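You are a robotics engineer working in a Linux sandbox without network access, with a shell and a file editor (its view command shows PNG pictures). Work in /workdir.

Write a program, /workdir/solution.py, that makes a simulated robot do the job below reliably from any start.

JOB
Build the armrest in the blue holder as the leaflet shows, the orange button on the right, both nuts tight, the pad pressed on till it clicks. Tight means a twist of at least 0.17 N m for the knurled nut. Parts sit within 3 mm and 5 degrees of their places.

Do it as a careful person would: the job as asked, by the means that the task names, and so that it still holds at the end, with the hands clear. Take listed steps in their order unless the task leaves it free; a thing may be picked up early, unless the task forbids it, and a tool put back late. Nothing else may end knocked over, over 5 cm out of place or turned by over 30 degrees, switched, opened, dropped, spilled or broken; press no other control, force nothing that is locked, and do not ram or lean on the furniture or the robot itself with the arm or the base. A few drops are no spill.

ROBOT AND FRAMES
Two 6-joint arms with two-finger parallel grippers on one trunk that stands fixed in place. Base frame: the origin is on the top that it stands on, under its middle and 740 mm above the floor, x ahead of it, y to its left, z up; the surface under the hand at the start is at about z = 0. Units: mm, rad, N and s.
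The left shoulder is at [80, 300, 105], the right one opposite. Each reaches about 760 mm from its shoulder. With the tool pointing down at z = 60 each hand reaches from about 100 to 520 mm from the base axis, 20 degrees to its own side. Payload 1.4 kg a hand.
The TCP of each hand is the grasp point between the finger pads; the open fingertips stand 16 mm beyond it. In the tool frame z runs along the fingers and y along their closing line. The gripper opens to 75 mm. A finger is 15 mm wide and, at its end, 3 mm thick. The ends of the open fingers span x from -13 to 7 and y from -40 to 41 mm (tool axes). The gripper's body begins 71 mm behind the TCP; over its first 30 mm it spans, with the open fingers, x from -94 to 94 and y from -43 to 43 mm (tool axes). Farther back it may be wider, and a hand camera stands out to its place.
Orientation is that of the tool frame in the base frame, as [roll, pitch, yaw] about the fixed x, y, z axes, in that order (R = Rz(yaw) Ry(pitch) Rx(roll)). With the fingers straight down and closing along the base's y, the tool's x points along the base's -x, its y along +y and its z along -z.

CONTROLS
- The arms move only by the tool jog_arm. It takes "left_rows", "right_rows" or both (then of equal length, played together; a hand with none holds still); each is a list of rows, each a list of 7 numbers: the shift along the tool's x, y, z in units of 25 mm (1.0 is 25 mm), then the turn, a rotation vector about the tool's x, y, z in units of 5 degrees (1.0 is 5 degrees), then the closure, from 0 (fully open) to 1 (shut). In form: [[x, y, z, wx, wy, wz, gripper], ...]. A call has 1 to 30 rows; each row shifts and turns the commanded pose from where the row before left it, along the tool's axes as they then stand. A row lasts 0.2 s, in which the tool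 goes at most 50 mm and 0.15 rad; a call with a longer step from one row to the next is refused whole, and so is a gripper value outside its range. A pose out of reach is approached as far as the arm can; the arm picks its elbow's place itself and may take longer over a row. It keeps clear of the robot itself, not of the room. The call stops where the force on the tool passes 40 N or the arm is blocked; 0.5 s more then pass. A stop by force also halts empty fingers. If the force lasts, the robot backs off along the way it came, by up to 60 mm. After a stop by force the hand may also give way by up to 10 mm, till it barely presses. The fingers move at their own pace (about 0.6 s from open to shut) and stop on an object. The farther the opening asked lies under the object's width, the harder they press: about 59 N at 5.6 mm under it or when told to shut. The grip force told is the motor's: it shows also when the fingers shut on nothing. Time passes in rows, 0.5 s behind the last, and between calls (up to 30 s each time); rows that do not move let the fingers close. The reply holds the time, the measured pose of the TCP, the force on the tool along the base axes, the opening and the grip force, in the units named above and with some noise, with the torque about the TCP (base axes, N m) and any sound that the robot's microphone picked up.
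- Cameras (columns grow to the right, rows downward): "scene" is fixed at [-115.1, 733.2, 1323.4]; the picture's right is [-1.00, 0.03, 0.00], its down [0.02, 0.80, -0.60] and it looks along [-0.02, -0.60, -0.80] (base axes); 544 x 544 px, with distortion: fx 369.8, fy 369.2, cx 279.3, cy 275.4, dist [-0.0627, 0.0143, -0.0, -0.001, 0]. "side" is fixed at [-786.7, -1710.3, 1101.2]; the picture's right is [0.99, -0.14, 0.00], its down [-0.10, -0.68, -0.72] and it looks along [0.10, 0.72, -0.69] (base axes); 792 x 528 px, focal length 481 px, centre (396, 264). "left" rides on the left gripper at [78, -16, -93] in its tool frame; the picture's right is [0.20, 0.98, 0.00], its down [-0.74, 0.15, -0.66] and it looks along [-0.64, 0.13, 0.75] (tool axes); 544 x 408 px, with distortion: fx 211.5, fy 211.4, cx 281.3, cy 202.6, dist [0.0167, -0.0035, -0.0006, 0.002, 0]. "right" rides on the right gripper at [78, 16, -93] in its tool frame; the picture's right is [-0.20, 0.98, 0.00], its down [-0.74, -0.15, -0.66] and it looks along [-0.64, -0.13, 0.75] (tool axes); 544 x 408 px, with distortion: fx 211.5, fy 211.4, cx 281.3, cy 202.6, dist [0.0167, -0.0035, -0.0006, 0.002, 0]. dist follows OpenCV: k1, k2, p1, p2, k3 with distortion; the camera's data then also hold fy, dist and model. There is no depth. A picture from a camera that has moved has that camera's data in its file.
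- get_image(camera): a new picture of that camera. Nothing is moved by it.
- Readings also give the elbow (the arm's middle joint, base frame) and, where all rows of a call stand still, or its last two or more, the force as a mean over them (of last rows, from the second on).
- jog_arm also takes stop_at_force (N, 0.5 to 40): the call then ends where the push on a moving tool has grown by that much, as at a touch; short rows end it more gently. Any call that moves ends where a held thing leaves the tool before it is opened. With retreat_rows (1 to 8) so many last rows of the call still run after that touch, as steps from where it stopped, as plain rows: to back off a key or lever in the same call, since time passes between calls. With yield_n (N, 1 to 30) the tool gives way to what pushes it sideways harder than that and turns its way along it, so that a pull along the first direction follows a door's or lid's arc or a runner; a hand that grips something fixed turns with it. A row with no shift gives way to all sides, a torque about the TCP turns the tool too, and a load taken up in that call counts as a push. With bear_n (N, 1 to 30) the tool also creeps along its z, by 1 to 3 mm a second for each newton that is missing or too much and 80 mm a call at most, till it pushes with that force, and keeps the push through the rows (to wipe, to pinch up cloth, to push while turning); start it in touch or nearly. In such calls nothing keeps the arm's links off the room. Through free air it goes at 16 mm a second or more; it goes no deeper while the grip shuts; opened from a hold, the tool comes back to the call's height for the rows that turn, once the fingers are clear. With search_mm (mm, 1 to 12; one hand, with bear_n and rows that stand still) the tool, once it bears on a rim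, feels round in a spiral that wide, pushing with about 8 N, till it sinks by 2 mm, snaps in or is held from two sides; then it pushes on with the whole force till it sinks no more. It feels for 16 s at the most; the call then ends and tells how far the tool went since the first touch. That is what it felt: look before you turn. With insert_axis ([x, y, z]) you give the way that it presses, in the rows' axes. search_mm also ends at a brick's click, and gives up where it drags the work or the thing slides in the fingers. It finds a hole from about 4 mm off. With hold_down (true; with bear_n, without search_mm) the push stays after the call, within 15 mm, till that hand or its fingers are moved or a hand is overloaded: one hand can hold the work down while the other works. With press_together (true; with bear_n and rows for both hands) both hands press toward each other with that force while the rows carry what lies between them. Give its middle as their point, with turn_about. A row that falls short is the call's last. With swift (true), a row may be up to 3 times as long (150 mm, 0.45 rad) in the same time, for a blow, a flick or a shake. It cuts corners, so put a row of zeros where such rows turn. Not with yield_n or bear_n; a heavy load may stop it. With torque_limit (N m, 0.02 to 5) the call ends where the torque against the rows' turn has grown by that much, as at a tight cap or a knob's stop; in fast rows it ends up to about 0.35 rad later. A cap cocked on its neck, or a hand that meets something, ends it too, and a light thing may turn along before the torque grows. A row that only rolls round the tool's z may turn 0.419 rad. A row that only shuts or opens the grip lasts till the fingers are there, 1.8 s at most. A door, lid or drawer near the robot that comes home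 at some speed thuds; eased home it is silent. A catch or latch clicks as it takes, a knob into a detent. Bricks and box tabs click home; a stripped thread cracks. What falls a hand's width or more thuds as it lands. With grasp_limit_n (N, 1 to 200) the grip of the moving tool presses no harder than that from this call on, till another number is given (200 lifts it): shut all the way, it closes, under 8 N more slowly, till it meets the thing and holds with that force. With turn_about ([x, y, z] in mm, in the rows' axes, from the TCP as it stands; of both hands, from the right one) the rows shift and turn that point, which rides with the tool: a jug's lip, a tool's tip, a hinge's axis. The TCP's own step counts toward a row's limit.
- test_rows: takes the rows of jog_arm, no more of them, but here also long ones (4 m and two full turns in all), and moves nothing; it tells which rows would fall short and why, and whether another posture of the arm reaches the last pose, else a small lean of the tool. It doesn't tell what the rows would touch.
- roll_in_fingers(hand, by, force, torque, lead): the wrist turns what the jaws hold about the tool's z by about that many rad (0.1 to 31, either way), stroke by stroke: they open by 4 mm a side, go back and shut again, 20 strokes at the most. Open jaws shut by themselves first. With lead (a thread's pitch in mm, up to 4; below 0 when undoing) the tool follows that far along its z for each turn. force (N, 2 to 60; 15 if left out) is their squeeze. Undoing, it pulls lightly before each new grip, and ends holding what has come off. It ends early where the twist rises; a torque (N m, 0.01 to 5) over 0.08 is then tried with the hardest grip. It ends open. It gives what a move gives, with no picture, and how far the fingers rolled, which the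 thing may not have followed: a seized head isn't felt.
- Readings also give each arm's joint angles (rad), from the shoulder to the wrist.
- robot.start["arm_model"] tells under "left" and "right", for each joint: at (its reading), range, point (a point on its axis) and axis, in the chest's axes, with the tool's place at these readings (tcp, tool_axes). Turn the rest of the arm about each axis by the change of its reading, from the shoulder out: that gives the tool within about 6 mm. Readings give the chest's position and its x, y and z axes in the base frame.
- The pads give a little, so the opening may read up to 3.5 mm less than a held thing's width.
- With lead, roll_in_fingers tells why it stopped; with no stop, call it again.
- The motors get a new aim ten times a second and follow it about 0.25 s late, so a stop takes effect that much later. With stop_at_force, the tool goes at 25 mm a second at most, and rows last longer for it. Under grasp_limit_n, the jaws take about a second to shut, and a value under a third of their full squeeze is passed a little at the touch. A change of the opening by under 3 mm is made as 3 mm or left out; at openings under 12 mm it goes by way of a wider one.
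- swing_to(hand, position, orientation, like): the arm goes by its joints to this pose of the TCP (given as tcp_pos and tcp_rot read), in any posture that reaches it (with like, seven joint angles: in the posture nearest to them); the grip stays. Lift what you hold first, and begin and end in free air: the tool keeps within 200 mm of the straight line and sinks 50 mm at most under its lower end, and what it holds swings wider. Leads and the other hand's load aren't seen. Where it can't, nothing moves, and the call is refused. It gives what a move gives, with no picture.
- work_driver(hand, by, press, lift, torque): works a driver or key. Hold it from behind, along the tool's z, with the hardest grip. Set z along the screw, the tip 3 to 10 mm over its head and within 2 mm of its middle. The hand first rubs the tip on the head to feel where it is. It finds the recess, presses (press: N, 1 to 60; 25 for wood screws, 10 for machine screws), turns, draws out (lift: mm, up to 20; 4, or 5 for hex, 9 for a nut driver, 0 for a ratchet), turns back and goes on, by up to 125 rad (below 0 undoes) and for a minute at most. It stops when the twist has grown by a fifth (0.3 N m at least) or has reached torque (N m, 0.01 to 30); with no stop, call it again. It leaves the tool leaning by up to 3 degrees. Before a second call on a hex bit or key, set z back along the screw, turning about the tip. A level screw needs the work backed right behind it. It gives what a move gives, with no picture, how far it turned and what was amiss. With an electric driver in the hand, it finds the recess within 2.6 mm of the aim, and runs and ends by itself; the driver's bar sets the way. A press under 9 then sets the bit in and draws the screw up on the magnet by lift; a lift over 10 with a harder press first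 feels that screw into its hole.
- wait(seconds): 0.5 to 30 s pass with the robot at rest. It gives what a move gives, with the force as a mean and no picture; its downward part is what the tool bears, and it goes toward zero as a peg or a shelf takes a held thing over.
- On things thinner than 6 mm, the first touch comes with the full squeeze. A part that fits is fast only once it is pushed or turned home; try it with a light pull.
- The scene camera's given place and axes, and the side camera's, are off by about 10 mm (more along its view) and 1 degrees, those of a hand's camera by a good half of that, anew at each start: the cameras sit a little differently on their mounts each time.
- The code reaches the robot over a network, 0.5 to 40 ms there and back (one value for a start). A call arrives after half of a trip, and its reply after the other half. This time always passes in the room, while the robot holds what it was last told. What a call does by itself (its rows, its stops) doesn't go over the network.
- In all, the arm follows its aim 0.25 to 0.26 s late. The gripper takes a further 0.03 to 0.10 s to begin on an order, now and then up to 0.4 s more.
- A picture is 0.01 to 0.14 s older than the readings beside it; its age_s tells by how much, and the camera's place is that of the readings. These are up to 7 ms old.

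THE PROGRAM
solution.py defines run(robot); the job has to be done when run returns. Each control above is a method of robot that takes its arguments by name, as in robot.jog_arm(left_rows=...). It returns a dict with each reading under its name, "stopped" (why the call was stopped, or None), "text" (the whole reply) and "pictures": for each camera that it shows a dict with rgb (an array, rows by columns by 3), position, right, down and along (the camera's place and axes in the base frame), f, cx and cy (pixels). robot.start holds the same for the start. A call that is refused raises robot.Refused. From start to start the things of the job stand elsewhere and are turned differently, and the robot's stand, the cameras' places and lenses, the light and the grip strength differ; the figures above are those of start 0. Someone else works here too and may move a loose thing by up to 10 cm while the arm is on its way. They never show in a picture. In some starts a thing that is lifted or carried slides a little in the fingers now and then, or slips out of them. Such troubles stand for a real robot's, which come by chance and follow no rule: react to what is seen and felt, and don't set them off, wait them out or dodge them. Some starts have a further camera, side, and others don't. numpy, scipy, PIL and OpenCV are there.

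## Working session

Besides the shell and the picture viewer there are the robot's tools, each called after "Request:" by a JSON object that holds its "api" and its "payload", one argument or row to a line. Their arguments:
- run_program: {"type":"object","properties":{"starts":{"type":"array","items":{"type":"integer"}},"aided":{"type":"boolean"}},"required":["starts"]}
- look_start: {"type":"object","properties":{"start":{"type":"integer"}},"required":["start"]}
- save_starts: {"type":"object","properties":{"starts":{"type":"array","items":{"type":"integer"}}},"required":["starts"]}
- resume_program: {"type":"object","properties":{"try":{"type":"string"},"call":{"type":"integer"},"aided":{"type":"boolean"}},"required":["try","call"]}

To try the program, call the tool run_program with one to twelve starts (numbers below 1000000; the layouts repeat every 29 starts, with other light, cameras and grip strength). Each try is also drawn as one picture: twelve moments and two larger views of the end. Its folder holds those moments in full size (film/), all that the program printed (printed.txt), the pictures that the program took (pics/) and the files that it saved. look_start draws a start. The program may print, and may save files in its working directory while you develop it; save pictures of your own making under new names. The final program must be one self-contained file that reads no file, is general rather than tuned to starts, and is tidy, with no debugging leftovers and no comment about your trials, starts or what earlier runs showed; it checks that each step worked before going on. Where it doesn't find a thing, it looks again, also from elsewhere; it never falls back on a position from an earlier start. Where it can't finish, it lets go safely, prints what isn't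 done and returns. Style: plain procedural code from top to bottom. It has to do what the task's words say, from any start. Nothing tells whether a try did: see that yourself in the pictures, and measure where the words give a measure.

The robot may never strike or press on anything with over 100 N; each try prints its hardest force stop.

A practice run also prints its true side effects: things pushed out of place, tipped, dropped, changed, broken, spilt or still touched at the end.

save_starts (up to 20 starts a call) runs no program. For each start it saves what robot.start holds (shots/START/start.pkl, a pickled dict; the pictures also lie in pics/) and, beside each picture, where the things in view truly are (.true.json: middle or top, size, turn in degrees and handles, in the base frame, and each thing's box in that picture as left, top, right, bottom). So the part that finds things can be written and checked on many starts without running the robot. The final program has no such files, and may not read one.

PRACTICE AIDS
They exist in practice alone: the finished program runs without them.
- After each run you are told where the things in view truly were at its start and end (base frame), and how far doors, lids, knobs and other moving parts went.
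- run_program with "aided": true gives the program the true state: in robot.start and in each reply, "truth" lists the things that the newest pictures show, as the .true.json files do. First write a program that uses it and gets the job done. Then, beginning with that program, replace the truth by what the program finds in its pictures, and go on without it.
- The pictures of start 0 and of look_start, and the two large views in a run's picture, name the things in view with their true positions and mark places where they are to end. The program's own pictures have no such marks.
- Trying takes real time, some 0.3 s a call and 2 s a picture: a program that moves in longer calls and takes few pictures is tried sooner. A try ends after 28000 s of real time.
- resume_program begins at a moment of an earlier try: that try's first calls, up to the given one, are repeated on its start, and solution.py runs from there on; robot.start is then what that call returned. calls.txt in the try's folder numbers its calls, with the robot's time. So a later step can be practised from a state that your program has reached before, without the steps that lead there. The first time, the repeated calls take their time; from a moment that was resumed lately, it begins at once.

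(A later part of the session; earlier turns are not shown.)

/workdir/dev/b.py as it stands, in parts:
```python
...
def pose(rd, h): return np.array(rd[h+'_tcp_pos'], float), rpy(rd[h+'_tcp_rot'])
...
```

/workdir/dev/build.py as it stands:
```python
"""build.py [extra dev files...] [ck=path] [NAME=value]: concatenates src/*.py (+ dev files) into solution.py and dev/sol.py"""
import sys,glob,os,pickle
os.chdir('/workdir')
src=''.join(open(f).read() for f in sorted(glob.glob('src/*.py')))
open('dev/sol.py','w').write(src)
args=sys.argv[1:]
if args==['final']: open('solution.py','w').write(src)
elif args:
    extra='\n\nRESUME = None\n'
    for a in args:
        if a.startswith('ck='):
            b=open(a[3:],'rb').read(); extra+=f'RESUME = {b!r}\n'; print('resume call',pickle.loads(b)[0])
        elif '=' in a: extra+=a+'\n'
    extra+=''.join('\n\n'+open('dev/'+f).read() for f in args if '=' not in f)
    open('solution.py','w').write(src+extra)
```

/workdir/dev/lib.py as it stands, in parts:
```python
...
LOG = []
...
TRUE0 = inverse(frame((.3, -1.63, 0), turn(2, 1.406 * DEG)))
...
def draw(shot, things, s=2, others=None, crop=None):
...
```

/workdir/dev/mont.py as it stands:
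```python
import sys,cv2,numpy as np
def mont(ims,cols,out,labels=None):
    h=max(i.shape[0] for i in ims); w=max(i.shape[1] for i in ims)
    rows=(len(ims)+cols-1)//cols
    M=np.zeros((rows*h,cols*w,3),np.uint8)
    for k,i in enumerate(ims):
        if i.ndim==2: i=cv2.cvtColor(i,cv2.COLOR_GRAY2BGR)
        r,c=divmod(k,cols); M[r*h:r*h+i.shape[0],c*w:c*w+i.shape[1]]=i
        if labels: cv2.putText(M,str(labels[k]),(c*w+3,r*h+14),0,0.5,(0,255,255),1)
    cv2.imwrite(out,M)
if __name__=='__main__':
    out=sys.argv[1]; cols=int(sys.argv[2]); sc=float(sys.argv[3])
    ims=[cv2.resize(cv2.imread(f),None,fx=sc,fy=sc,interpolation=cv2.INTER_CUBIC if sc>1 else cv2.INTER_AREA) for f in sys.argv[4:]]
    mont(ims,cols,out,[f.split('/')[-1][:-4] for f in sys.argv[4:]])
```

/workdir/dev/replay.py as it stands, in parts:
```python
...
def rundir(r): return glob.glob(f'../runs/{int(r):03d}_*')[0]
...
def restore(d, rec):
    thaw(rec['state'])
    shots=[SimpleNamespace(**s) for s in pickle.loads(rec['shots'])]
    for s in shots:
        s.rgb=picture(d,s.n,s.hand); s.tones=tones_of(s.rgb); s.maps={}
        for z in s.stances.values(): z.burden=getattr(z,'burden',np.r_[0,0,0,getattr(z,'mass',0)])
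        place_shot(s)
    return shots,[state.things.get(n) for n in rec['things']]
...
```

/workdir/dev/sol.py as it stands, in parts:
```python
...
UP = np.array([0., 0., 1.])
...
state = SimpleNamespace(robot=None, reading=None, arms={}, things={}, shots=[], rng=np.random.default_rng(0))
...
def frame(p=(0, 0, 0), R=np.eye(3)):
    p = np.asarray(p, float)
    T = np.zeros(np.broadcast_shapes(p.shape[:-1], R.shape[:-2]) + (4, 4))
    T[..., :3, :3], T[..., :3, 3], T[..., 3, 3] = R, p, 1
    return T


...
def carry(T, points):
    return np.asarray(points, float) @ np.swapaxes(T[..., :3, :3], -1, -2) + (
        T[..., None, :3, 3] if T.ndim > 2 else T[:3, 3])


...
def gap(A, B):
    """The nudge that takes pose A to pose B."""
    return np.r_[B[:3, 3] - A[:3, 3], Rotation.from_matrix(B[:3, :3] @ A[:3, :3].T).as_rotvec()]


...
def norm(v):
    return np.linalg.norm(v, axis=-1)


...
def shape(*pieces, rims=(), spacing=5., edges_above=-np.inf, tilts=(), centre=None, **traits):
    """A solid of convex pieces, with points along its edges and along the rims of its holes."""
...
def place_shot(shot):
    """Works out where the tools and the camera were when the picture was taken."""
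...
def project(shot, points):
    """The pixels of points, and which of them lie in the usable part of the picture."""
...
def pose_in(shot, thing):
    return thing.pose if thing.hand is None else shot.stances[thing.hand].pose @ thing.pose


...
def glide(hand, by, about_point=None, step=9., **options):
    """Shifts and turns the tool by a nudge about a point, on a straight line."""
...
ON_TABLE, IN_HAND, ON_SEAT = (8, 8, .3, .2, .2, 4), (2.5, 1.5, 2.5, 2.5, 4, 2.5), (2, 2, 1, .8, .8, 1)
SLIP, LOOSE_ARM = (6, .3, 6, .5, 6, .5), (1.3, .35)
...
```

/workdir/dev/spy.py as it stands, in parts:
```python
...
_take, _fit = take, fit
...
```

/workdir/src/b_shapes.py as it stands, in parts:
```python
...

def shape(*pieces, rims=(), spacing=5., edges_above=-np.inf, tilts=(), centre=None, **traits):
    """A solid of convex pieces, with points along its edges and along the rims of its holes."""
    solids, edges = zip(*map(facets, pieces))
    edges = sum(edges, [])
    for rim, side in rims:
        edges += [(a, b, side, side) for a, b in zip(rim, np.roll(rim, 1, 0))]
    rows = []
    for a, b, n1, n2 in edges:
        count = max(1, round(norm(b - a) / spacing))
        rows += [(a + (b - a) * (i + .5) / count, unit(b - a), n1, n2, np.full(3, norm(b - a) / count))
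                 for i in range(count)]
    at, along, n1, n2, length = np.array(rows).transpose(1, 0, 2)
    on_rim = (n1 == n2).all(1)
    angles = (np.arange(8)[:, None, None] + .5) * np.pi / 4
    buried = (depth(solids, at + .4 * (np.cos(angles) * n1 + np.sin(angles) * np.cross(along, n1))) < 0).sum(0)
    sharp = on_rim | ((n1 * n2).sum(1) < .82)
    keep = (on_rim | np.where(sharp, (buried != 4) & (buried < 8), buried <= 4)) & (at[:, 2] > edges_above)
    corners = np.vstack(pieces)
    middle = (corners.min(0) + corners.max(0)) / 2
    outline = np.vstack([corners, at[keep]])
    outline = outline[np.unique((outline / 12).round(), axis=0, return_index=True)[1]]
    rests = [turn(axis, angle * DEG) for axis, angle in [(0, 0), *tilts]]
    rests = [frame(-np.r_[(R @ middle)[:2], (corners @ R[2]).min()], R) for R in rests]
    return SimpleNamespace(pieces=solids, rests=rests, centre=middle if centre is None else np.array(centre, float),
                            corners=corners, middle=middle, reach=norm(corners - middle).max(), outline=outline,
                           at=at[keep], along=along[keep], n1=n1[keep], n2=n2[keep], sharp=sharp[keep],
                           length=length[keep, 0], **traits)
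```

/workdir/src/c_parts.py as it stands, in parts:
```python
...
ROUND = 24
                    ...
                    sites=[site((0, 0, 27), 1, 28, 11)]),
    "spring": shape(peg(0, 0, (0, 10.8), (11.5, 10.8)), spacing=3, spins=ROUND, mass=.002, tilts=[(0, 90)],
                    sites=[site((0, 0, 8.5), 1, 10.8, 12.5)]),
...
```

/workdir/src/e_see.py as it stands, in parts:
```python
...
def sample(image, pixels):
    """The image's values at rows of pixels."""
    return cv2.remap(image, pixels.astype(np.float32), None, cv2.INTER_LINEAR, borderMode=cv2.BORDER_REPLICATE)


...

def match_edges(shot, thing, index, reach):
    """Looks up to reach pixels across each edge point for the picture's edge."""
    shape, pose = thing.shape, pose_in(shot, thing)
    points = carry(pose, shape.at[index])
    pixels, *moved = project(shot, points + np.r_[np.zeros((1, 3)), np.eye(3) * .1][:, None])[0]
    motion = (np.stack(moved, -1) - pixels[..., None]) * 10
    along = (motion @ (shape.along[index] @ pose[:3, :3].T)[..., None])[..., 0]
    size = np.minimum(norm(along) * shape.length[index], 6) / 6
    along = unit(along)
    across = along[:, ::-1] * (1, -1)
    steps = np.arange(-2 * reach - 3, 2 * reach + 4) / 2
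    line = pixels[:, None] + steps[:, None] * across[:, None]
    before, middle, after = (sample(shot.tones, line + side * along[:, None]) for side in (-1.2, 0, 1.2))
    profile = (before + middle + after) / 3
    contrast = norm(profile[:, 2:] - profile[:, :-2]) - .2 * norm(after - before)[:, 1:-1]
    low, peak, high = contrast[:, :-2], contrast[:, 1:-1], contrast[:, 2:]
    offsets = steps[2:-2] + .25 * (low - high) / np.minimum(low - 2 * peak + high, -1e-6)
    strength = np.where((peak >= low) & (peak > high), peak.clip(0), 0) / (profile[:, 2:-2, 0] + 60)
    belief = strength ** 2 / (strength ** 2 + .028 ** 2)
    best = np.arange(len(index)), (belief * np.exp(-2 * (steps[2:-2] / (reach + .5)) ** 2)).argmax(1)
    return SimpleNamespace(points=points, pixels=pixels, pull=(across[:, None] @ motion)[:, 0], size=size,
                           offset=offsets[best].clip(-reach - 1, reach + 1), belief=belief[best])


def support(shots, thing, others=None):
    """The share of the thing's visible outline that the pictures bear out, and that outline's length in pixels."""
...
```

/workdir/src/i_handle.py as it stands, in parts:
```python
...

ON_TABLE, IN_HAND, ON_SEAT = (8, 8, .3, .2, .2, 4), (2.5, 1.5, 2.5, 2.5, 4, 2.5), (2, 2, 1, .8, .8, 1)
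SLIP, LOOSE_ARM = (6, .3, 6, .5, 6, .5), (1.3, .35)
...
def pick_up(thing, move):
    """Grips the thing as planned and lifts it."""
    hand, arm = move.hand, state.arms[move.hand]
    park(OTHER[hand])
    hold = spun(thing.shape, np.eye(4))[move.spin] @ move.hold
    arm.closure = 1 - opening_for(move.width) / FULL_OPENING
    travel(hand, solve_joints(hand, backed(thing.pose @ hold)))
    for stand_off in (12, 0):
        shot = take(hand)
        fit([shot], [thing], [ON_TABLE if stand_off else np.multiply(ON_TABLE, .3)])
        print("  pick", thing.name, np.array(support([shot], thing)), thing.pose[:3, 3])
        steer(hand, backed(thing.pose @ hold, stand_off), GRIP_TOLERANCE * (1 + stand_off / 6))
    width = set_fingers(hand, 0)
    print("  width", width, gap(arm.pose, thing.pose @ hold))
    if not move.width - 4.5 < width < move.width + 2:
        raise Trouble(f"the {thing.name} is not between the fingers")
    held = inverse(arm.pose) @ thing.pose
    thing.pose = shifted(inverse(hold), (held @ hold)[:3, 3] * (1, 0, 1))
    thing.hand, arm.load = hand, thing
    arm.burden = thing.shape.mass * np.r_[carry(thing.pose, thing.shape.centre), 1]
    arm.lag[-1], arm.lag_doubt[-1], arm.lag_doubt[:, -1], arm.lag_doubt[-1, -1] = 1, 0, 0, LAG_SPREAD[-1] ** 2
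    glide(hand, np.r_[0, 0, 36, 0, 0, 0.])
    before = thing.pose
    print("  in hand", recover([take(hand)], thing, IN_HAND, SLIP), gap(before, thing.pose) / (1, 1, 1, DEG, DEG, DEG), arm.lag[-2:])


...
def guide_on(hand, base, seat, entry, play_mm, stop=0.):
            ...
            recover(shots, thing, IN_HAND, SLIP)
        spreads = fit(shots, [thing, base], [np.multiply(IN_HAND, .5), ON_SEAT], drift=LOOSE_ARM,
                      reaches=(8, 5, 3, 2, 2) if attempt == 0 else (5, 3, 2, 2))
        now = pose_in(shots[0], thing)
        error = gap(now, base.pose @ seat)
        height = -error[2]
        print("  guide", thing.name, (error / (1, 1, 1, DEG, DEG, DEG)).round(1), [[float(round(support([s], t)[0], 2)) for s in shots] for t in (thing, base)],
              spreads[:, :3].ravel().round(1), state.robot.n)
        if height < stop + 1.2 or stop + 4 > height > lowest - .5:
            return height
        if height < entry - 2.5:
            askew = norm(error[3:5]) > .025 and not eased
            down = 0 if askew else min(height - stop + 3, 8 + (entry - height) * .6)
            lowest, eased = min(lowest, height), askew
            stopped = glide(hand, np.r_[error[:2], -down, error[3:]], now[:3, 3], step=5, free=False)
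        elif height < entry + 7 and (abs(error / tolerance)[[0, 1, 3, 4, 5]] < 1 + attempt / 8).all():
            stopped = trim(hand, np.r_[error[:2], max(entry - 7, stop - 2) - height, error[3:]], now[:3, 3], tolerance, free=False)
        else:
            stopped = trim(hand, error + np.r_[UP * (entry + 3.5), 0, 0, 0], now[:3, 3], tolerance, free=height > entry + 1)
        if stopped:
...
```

View /workdir/view/a.png

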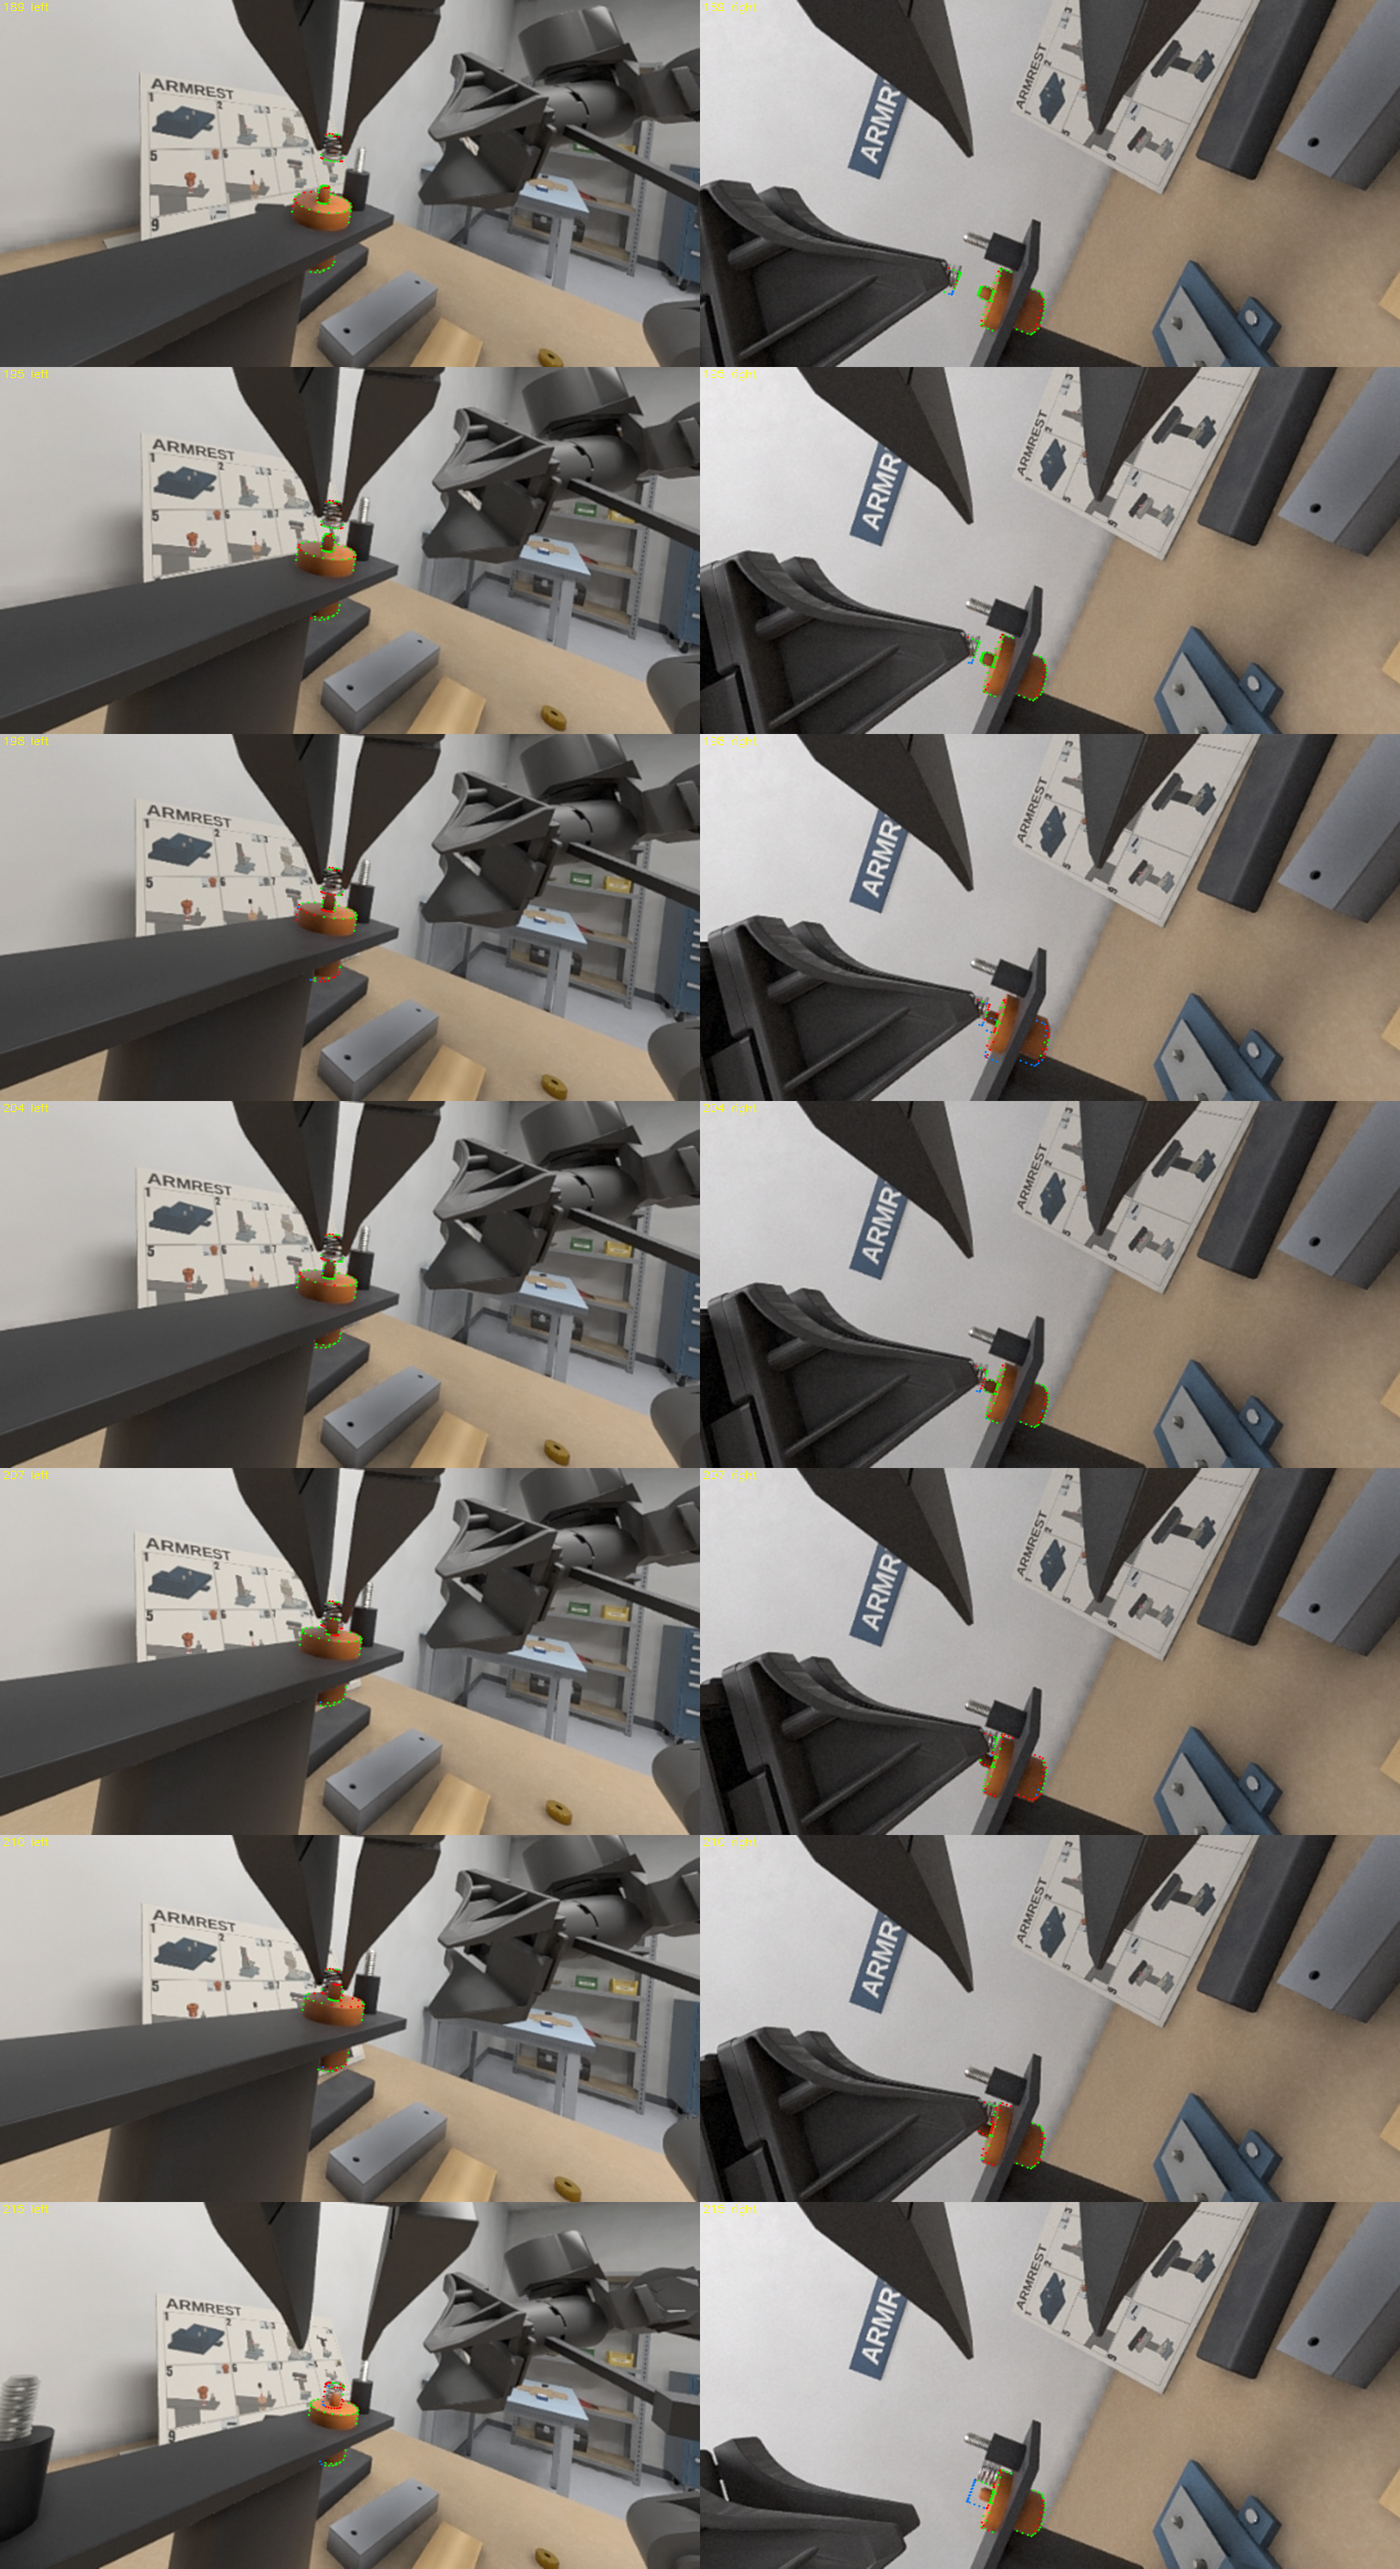

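```bash
cd /workdir/dev; cat > zoom.py <<'E'
"""zoom.py RUN part n...: zoomed raw and overlay views round a part"""
exec(open('replay.py').read().split("if __name__")[0])
d=rundir(sys.argv[1]); LOG,F=pickle.load(open(d+'/log.pkl','rb'))
W=int(os.environ.get('W',56)); S=300/W
ims=[];lab=[]
for n in sys.argv[3:]:
    rec=[f for f in F if f['n']==int(n.rstrip('br'))][-1]
    shots,things=restore(d,rec)
    if n[-1]=='r': _fit(shots,things,rec['spreads'],**rec['kw'])
    elif n[-1]!='b':
        for t,p in zip(things,rec['after']): t.pose=p
        for h,x in rec['drift'].items(): shots[-1].stances[h].drift=x
    t=state.things[sys.argv[2]]
    for s in (shots*2)[:2]:
        place_shot(s); c=carry(pose_in(s,t),np.array(eval(os.environ.get('AT','t.shape.middle*(1,1,0)'))))
        ims+= [draw(s,[],s=S,crop=(c,W,W)),draw(s,things,s=S,crop=(c,W,W))]; lab+=[f'{n} {s.hand}','']
mont(ims,4,'../view/a.png',lab)
E
python zoom.py 19 spring 181 184 189 195 198 201 204 2>&1 | tail -3 ; python replay.py 19
```

```text
    rec=[f for f in F if f['n']==int(n.rstrip('br'))][-1]
        ~~~~~~~~~~~~~~~~~~~~~~~~~~~~~~~~~~~~~~~~~~~~~^^^^
IndexError: list index out of range
[(124, 'column'), (124, 'column'), (124, 'column'), (124, 'column'), (127, 'column'), (130, 'column'), (133, 'column'), (136, 'column'), (141, 'column'), (144, 'button'), (146, 'button'), (150, 'button'), (155, 'button'), (158, 'button'), (161, 'button'), (164, 'button'), (167, 'button'), (172, 'button'), (175, 'spring'), (178, 'spring'), (184, 'spring'), (184, 'spring'), (189, 'spring'), (192, 'spring'), (195, 'spring'), (198, 'spring'), (201, 'spring'), (204, 'spring'), (207, 'spring'), (210, 'spring'), (210, 'spring'), (210, 'spring'), (210, 'spring'), (215, 'spring'), (218, 'cover'), (220, 'cover'), (224, 'cover'), (230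, 'cover'), (230, 'cover'), (230, 'cover'), (233, 'cover'), (236, 'cover'), (239, 'cover'), (242, 'cover'), (245, 'cover'), (250, 'cover')]
```

```bash
cd /workdir/dev; python zoom.py 19 spring 178 184 189 198 204
```

```text
(no output)
```

View /workdir/view/a.png

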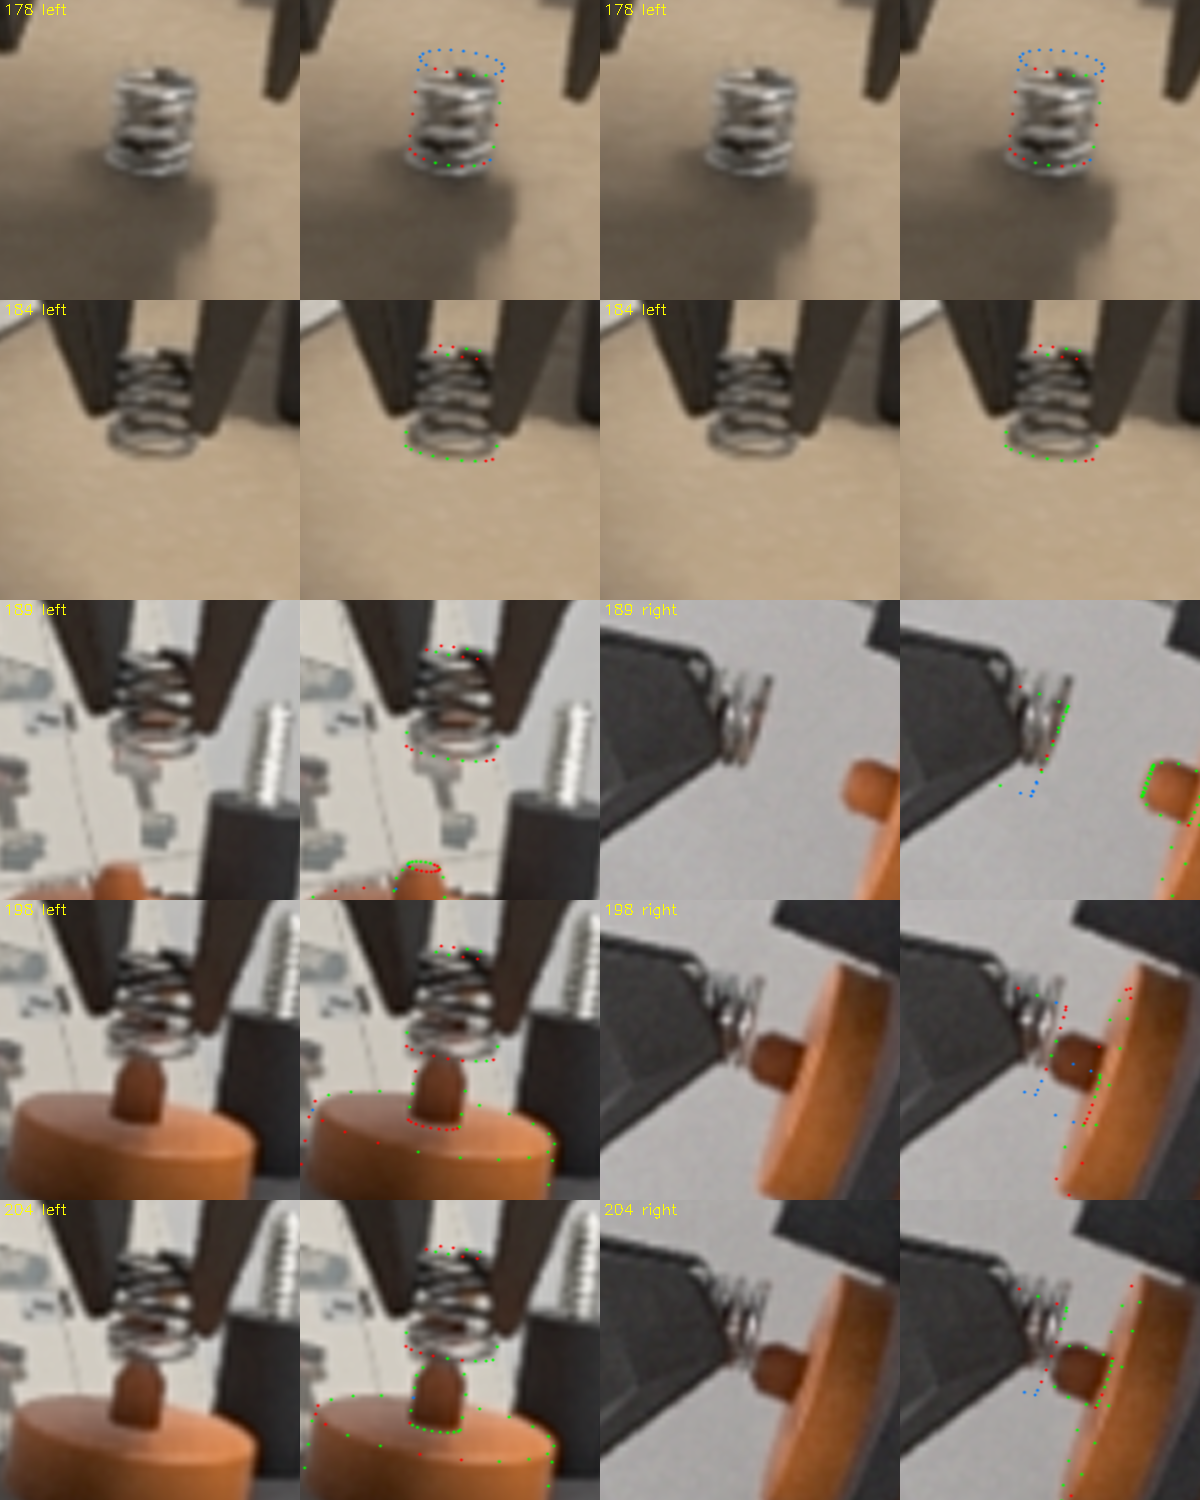

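```bash
cd /workdir/dev; cat > t.py <<'E'
exec(open('replay.py').read().split("if __name__")[0])
d=rundir(19); LOG,F=pickle.load(open(d+'/log.pkl','rb'))
W=56;S=4
ims=[]
def busy(s,k):
    t=s.tones
    g=np.sqrt(sum((cv2.Sobel(t,-1,*o,scale=1/8)**2).sum(-1) for o in ((1,0),(0,1))))/(t[...,0]+60)
    b=g**2/(g**2+.025**2)
    disk=lambda n: cv2.getStructuringElement(cv2.MORPH_ELLIPSE,(n,n))
    if k==0: return b
    if k==1: return cv2.erode(cv2.morphologyEx(b,cv2.MORPH_CLOSE,disk(5)),disk(3))
    if k==2: return cv2.erode(cv2.morphologyEx(cv2.morphologyEx(b,cv2.MORPH_CLOSE,disk(5)),cv2.MORPH_OPEN,disk(5)),disk(3))
for n,h in ((175,0),(178,0),(184,0),(189,0),(189,1),(195,1),(204,0),(204,1),(215,0),(215,1)):
    rec=[f for f in F if f['n']==n][-1]
    shots,things=restore(d,rec); s=shots[h]; t=state.things['spring']
    c=(project(s,carry(pose_in(s,t),t.shape.middle)[None])[0][0])
    for im in [s.rgb[:,:,::-1]]+[np.dstack([(busy(s,k)*255).astype(np.uint8)]*3) for k in range(3)]:
        ims.append(cv2.resize(cv2.getRectSubPix(np.ascontiguousarray(im),(W,W),tuple(c.round())),None,fx=S*.8,fy=S*.8,interpolation=cv2.INTER_CUBIC)[::-1,::-1])
mont(ims,8,'../view/a.png')
E
python t.py
```

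```text
(no output)
```

View /workdir/view/a.png

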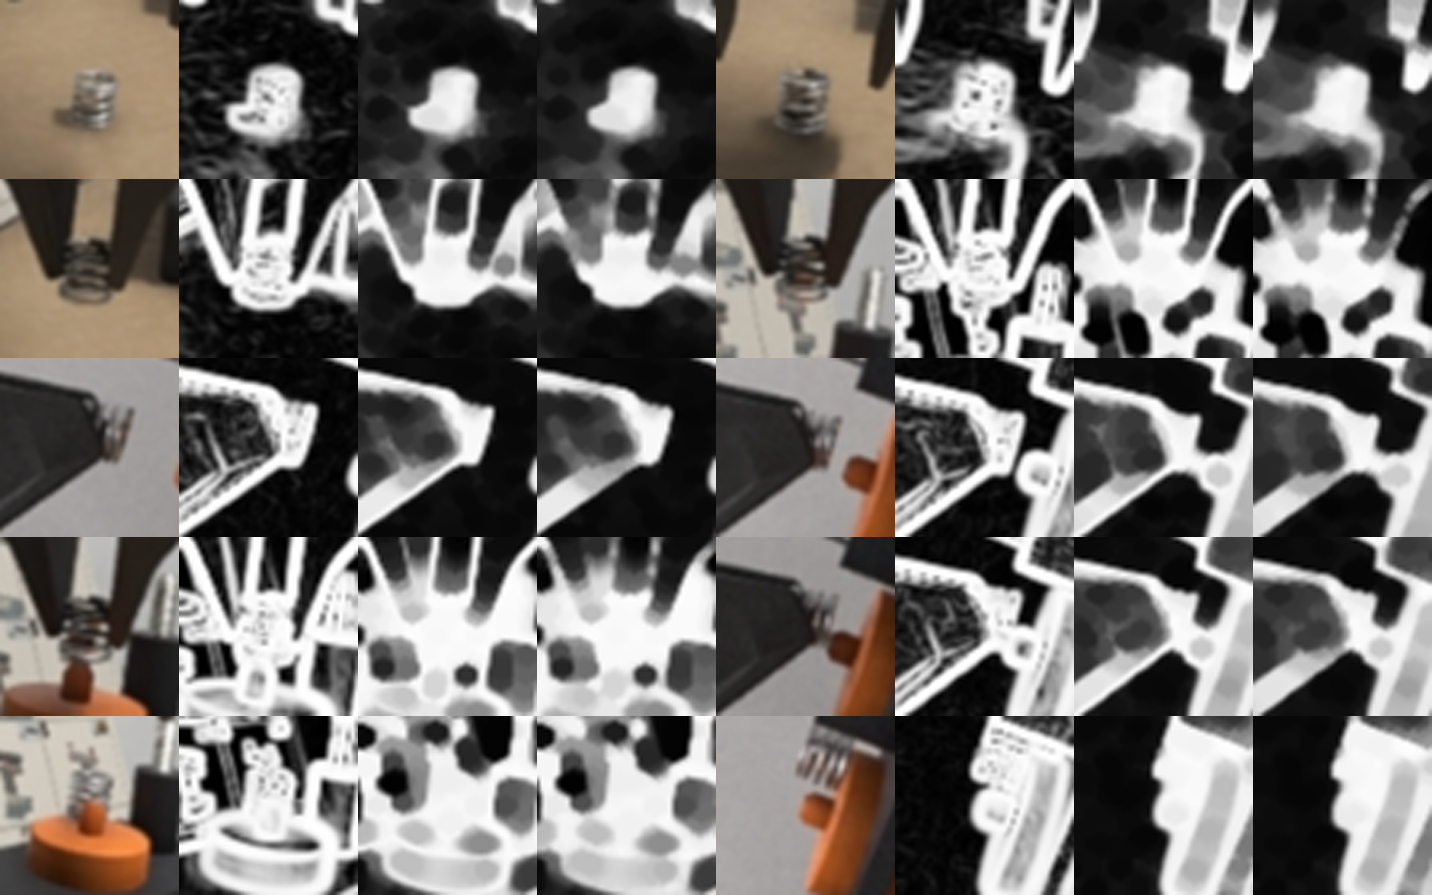

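```bash
cd /workdir; python - <<'E'
p='src/e_see.py'; s=open(p).read()
s=s.replace('''def match_edges(shot, thing, index, reach):''','''def busy_map(shot):
    """Where the picture is full of fine lines, as on a coil of wire."""
    if "busy" not in shot.maps:
        slope = sum((cv2.Sobel(shot.tones, -1, *order, scale=1 / 8) ** 2).sum(-1) for order in ((1, 0), (0, 1)))
        slope /= (shot.tones[..., 0] + 60) ** 2
        wide, narrow = (cv2.getStructuringElement(cv2.MORPH_ELLIPSE, (size, size)) for size in (5, 3))
        shot.maps["busy"] = cv2.erode(cv2.morphologyEx(slope / (slope + .035 ** 2), cv2.MORPH_CLOSE, wide), narrow)
    return shot.maps["busy"]


def match_edges(shot, thing, index, reach):''')
s=s.replace('''    before, middle, after = (sample(shot.tones, line + side * along[:, None]) for side in (-1.2, 0, 1.2))
    profile = (before + middle + after) / 3
    contrast = norm(profile[:, 2:] - profile[:, :-2]) - .2 * norm(after - before)[:, 1:-1]
    low, peak, high = contrast[:, :-2], contrast[:, 1:-1], contrast[:, 2:]
    offsets = steps[2:-2] + .25 * (low - high) / np.minimum(low - 2 * peak + high, -1e-6)
    strength = np.where((peak >= low) & (peak > high), peak.clip(0), 0) / (profile[:, 2:-2, 0] + 60)
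''','''    image = busy_map(shot) if shape.coiled else shot.tones
    before, middle, after = (sample(image, line + side * along[:, None]) for side in (-1.2, 0, 1.2))
    profile = (before + middle + after) / 3
    if shape.coiled:
        outward = np.sign((across * (pixels - project(shot, carry(pose, shape.middle))[0])).sum(1))
        contrast = (profile[:, :-2] - profile[:, 2:]) * outward[:, None] * .3
    else:
        contrast = (norm(profile[:, 2:] - profile[:, :-2]) - .2 * norm(after - before)[:, 1:-1]) / (profile[:, 1:-1, 0] + 60)
    low, peak, high = contrast[:, :-2], contrast[:, 1:-1], contrast[:, 2:]
    offsets = steps[2:-2] + .25 * (low - high) / np.minimum(low - 2 * peak + high, -1e-6)
    strength = np.where((peak >= low) & (peak > high), peak.clip(0), 0)
''')
open('/tmp/e_see_new.py','w').write(s)
E
grep -n "contrast" /tmp/e_see_new.py | head
```

```text
35:    """Brightness and two colour contrasts, with the grain smoothed."""
152:        contrast = (profile[:, :-2] - profile[:, 2:]) * outward[:, None] * .3
154:        contrast = (norm(profile[:, 2:] - profile[:, :-2]) - .2 * norm(after - before)[:, 1:-1]) / (profile[:, 1:-1, 0] + 60)
155:    low, peak, high = contrast[:, :-2], contrast[:, 1:-1], contrast[:, 2:]
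```

```bash
cd /workdir; python - <<'E'
s=open('/tmp/e_see_new.py').read()
s=s.replace('''        contrast = (profile[:, :-2] - profile[:, 2:]) * outward[:, None] * .3
''','''        contrast, level = (profile[:, :-2] - profile[:, 2:]) * outward[:, None], 4.
''').replace('''        contrast = (norm(profile[:, 2:] - profile[:, :-2]) - .2 * norm(after - before)[:, 1:-1]) / (profile[:, 1:-1, 0] + 60)
''','''        contrast = norm(profile[:, 2:] - profile[:, :-2]) - .2 * norm(after - before)[:, 1:-1]
        level = profile[:, 2:-2, 0] + 60
''').replace("peak.clip(0), 0)\n","peak.clip(0), 0) / level\n")
open('src/e_see.py','w').write(s)
p='src/b_shapes.py'; s=open(p).read()
s=s.replace("tilts=(), centre=None, **traits","tilts=(), centre=None, coiled=False, **traits").replace("sharp=sharp[keep],","sharp=sharp[keep] & (not coiled), coiled=coiled,")
open(p,'w').write(s)
p='src/c_parts.py'; s=open(p).read()
s=s.replace("spacing=3, spins=ROUND, mass=.002,","spacing=1.5, spins=ROUND, mass=.002, coiled=True,")
open(p,'w').write(s)
E
python dev/build.py; cd dev; cat > t.py <<'E'
exec(open('replay.py').read().split("if __name__")[0])
d=rundir(19); LOG,F=pickle.load(open(d+'/log.pkl','rb'))
W=56;S=4.5
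ims=[]
print(carry(TRUE0,(463,-51,0)))
def show(shots,things):
    t=things[0]
    for s in shots:
        ims.append(draw(s,things,s=S,crop=(carry(pose_in(s,t),t.shape.middle),W,W)))
def rec(n,k=0): return [f for f in F if f['n']==n][k]
all_=[]
for n in (175,178):
    shots,things=restore(d,rec(n)); all_+=shots
    sp=_fit(shots,things,[ON_TABLE]); print(n,things[0].pose[:3,3],sp,support(shots,things[0])); show(shots,things)
sp=_fit(all_,things,[ON_TABLE]); print(n,things[0].pose[:3,3],sp,support(all_,things[0])); show(all_,things)
shots,things=restore(d,rec(184)); p0=things[0].pose
sp=_fit(shots,things,[IN_HAND]); print(gap(p0,things[0].pose),sp,support(shots,things[0])); show(shots,things)
for n in (189,192,195,198,201,204):
    shots,things=restore(d,rec(n)); things[0].pose=p0
    sp=_fit(shots,things,[IN_HAND,ON_SEAT],drift=LOOSE_ARM); print(n,gap(p0,things[0].pose),sp[0],[support([s],things[0]) for s in shots], gap(pose_in(shots[0],things[0]),things[1].pose@frame((0,0,30)))[:3]); show(shots,things)
mont(ims,6,'../view/a.png')
E
python t.py
```

```text
[461.35 -60.71   0.  ]
175 [458.96 -55.13   0.23] [[0.84 2.01 0.3  0.2  0.2  4.  ]] (np.float64(0.6993422293127992), np.float64(61.72974246352553))
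178 [459.32 -58.08   0.21] [[0.81 2.26 0.3  0.2  0.2  4.  ]] (np.float64(0.6442212822749623), np.float64(70.07207558913046))
178 [458.99 -55.45   0.18] [[0.59 1.69 0.29 0.2  0.2  3.99]] (np.float64(0.6515581243146678), np.float64(133.07957582610646))
[ 0.49  0.29  0.12  0.   -0.   -0.  ] [[1.24 0.74 2.05 2.47 3.54 2.47]] (np.float64(0.8519187294744018), np.float64(29.923539988403327))
189 [ 0.38 -0.01  0.85  0.    0.01 -0.  ] [0.57 0.68 0.93 2.43 3.25 2.44] [(np.float64(0.5964675595703762), np.float64(31.93182238265124)), (np.float64(0.8217359821360993), np.float64(37.632587462195644))] [ -0.81   3.02 -20.82]
192 [ 0.52  0.16  0.66  0.    0.01 -0.  ] [0.57 0.8  0.89 2.45 3.22 2.46] [(np.float64(0.5686944463098635), np.float64(29.810068762801876)), (np.float64(0.8574000994877335), np.float64(35.03932187999884))] [ -2.27   4.25 -12.94]
195 [ 0.56  0.09  0.39 -0.    0.    0.  ] [0.55 0.68 0.88 2.42 3.23 2.43] [(np.float64(0.6881291767616069), np.float64(32.08070992482307)), (np.float64(0.7426110459531609), np.float64(35.16493095019267))] [ -1.78   3.29 -11.32]
198 [ 0.62  0.3   0.19 -0.   -0.01  0.  ] [0.65 0.77 0.98 2.46 3.58 2.47] [(np.float64(0.6006526343751101), np.float64(24.649143512729896)), (np.float64(0.6394992092465666), np.float64(34.46393308195387))] [-1.99  3.23 -7.98]
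201 [ 0.46  0.39  0.54 -0.   -0.    0.  ] [0.6  0.76 0.92 2.45 3.5  2.46] [(np.float64(0.5188736673315252), np.float64(29.879477880565155)), (np.float64(0.6229753260378684), np.float64(35.020844649268504))] [-1.07  3.48 -9.06]
204 [ 0.52  0.06  0.29  0.   -0.01 -0.  ] [0.61 0.76 0.92 2.45 3.57 2.46] [(np.float64(0.6679438704248694), np.float64(24.153819582485482)), (np.float64(0.6597290116622505), np.float64(33.758315730732086))] [-2.27  3.99 -7.97]
```

View /workdir/view/a.png

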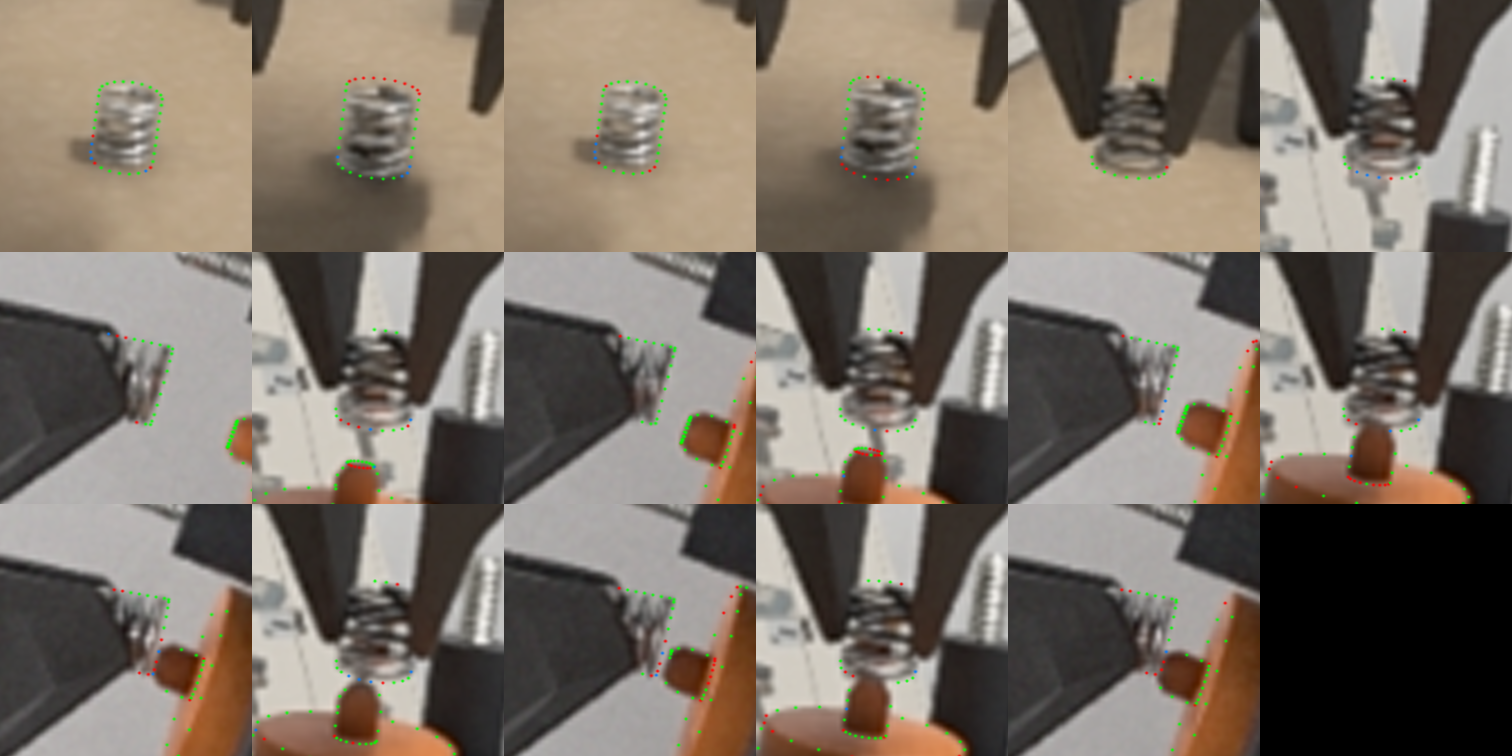

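```bash
cd /workdir; python - <<'E'
p='src/i_handle.py'; s=open(p).read()
s=s.replace("ON_TABLE, IN_HAND, ON_SEAT = (8, 8, .3, .2, .2, 4),","ON_TABLE, IN_HAND, ON_SEAT = (1.5, 1.5, .3, .2, .2, 2),")
s=s.replace("[ON_TABLE if stand_off else np.multiply(ON_TABLE, .3)]","[ON_TABLE]")
s=s.replace('''        if height < stop + 1.2 or stop + 4 > height > lowest - .5:
            return height
        if height < entry - 2.5:
''','''        engaged = height < entry - 2.5 and norm(error[:2]) < 2 + play_mm + (entry - height) / 30
        if engaged and (height < stop + 1.2 or stop + 4 > height > lowest - .5):
            return height
        if height < entry - 1 and not engaged:
            stopped = glide(hand, np.r_[UP * (entry + 4 - height), 0, 0, 0], free=False)
        elif engaged:
''')
open(p,'w').write(s)
E
python dev/build.py lib.py spy.py x_phys.py UNTIL=6 ck=runs/019_start0/ck_button.pkl
```

```text
resume call 172
```

Request:
{"api": "resume_program", "payload": {
  "try": "019_start0",
  "call": 172,
  "aided": true
}}

```text
start 0: the program ran to its end; ended at 278 s after 68 calls; force stops 0; side effects: none; picture: runs/020_start0/film.png
truly, at the start (base frame, mm): arm bracket middle [119.0, 5.0, 83.0], turned 143.0 degrees; guide sleeve middle [244.0, 309.0, 20.0], turned -43.0 degrees; arm column middle [459.0, 91.0, 68.0], turned 111.0 degrees; height button middle [197.0, -182.0, 19.0], turned 134.0 degrees; button spring middle [463.0, -51.0, 6.0], turned -73.0 degrees; head cover middle [330.0, -275.0, 13.0], turned -97.0 degrees; knurled nut middle [79.0, -160.0, 6.0], turned -83.0 degrees; knurled nut middle [168.0, -373.0, 6.0], turned 104.0 degrees; arm pad middle [432.0, -257.0, 16.0], turned -85.0 degrees; column stand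 middle [366.0, 300.0, 16.0], turned -90.0 degrees; fittings board middle [256.0, -230.0, 6.0], turned -90.0 degrees; leaflet middle [612.0, -284.0, 133.0], turned -92.0 degrees
truly, at the end (base frame, mm): arm bracket middle [335.0, 0.0, 95.0], turned -90.0 degrees; guide sleeve middle [276.0, 0.0, 80.0], turned -90.0 degrees; arm column middle [277.0, 0.0, 168.0], turned -90.0 degrees; height button middle [276.0, -47.0, 198.0], turned 150.0 degrees; head cover middle [277.0, 1.0, 211.0], turned -90.0 degrees; knurled nut middle [79.0, -160.0, 6.0], turned -83.0 degrees; knurled nut middle [168.0, -373.0, 6.0], turned 104.0 degrees; arm pad middle [432.0, -257.0, 16.0], turned -85.0 degrees; fittings board middle [256.0, -230.0, 6.0], turned -90.0 degrees; column stand middle [366.0, 300.0, 16.0], turned -90.0 degrees
move spring left 3.4 10.8 None [-0.67  0.   -0.74]
  pick spring [ 0.42 58.97] [460.58 -60.22   0.2 ]
  pick spring [ 0.6 68. ] [459.69 -59.64   0.13]
  width 9.6 [ 1.74 -1.87 -0.03 -0.   -0.    0.  ]
  in hand 0.8773914192711246 [-0.06  0.15  0.02  0.11  0.33 -0.1 ] [0.08 1.  ]
== checkpoint spring_held call 186 t 225.5 cpu 1
  guide spring [ -1.1   1.9 -18.6  -0.1  -0.5  -0.1] [[0.44, 0.91], [0.89, 0.86]] [0.5 0.7 0.8 1.  0.9 0.7] 191
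  guide spring [  0.3  -0.6 -11.6  -0.1  -0.5  -0.1] [[0.11, 0.76], [0.91, 0.91]] [0.6 0.7 0.8 1.  1.  0.7] 194
  guide spring [-0.9  0.3 -0.2  9.   8.4 -0.2] [[0.76, 0.46], [0.88, 0.89]] [1.  0.7 1.1 1.  1.  0.7] 197
  seated spring [-0.91  0.09 -0.09 -0.02  0.02 -3.14] [ 0.6  89.65] [  6.44  19.61  18.03  20.62  18.6   12.15   1.1    0.45   0.37   5.46  -2.7    1.12  71.76 984.01]
== checkpoint spring call 202 t 242.2 cpu 3
move cover right 3.8 47 None [-0.59  0.   -0.81]
  pick cover [  0.84 414.45] [ 322.41 -280.97   -0.1 ]
  pick cover [  0.85 432.32] [ 323.   -280.59   -0.23]
  width 46.7 [-0.53 -0.95 -0.33  0.    0.   -0.  ]
  in hand 0.7510452715423496 [-0.7  -0.51  0.51 -0.32  0.11  0.55] [0.09 1.05]
== checkpoint cover_held call 211 t 257.2 cpu 3
  guide cover [ -0.1  -2.5 -50.   -0.3   0.4  -0.5] [[0.97, 0.79], [0.92, 0.0]] [0.1 0.2 0.1 1.2 1.1 0.7] 217
  guide cover [ -0.2   0.  -38.1   1.1  -1.3   0. ] [[0.94, 0.79], [0.93, 0.0]] [0.1 0.2 0.1 1.2 1.1 0.7] 220
  guide cover [  0.5   0.5 -37.6   0.1  -0.4  -0.1] [[0.95, 0.79], [0.93, 0.0]] [0.1 0.2 0.1 1.2 1.1 0.7] 223
  guide cover [  0.2   0.3 -25.4   1.   -1.1  -0. ] [[0.9, 0.79], [0.93, 0.0]] [0.1 0.2 0.1 1.3 1.1 0.7] 226
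  guide cover [  0.4  -0.3 -23.1   0.1  -0.4  -0.2] [[0.91, 0.79], [0.93, 0.0]] [0.1 0.2 0.1 1.3 1.1 0.7] 229
  guide cover [-0.5 -0.5 -4.6  0.3 -0.7  0.2] [[0.92, 0.75], [0.87, 0.71]] [0.1 0.2 0.1 1.2 1.  0.6] 232
  guide cover [-0.9 -0.3  1.2 -0.1  0.2  0.2] [[0.78, 0.76], [0.76, 0.59]] [0.1 0.2 0.1 1.2 1.  0.6] 235
  seated cover [-0.16  0.38 -1.18 -0.   -0.01 -0.  ] [  0.75 835.6 ] [  7.1   15.39  15.05  17.48  13.25  11.84   0.44   0.18  -0.26   5.63   0.86  -0.19  83.36 747.35]
== checkpoint cover call 240 t 278.1 cpu 4
```

```bash
cd /workdir/dev; python zoom.py 20 spring 191 194 197 202; cp ../view/a.png ../view/b.png; python replay.py 20 217 235 240
```

```text
(no output)
```

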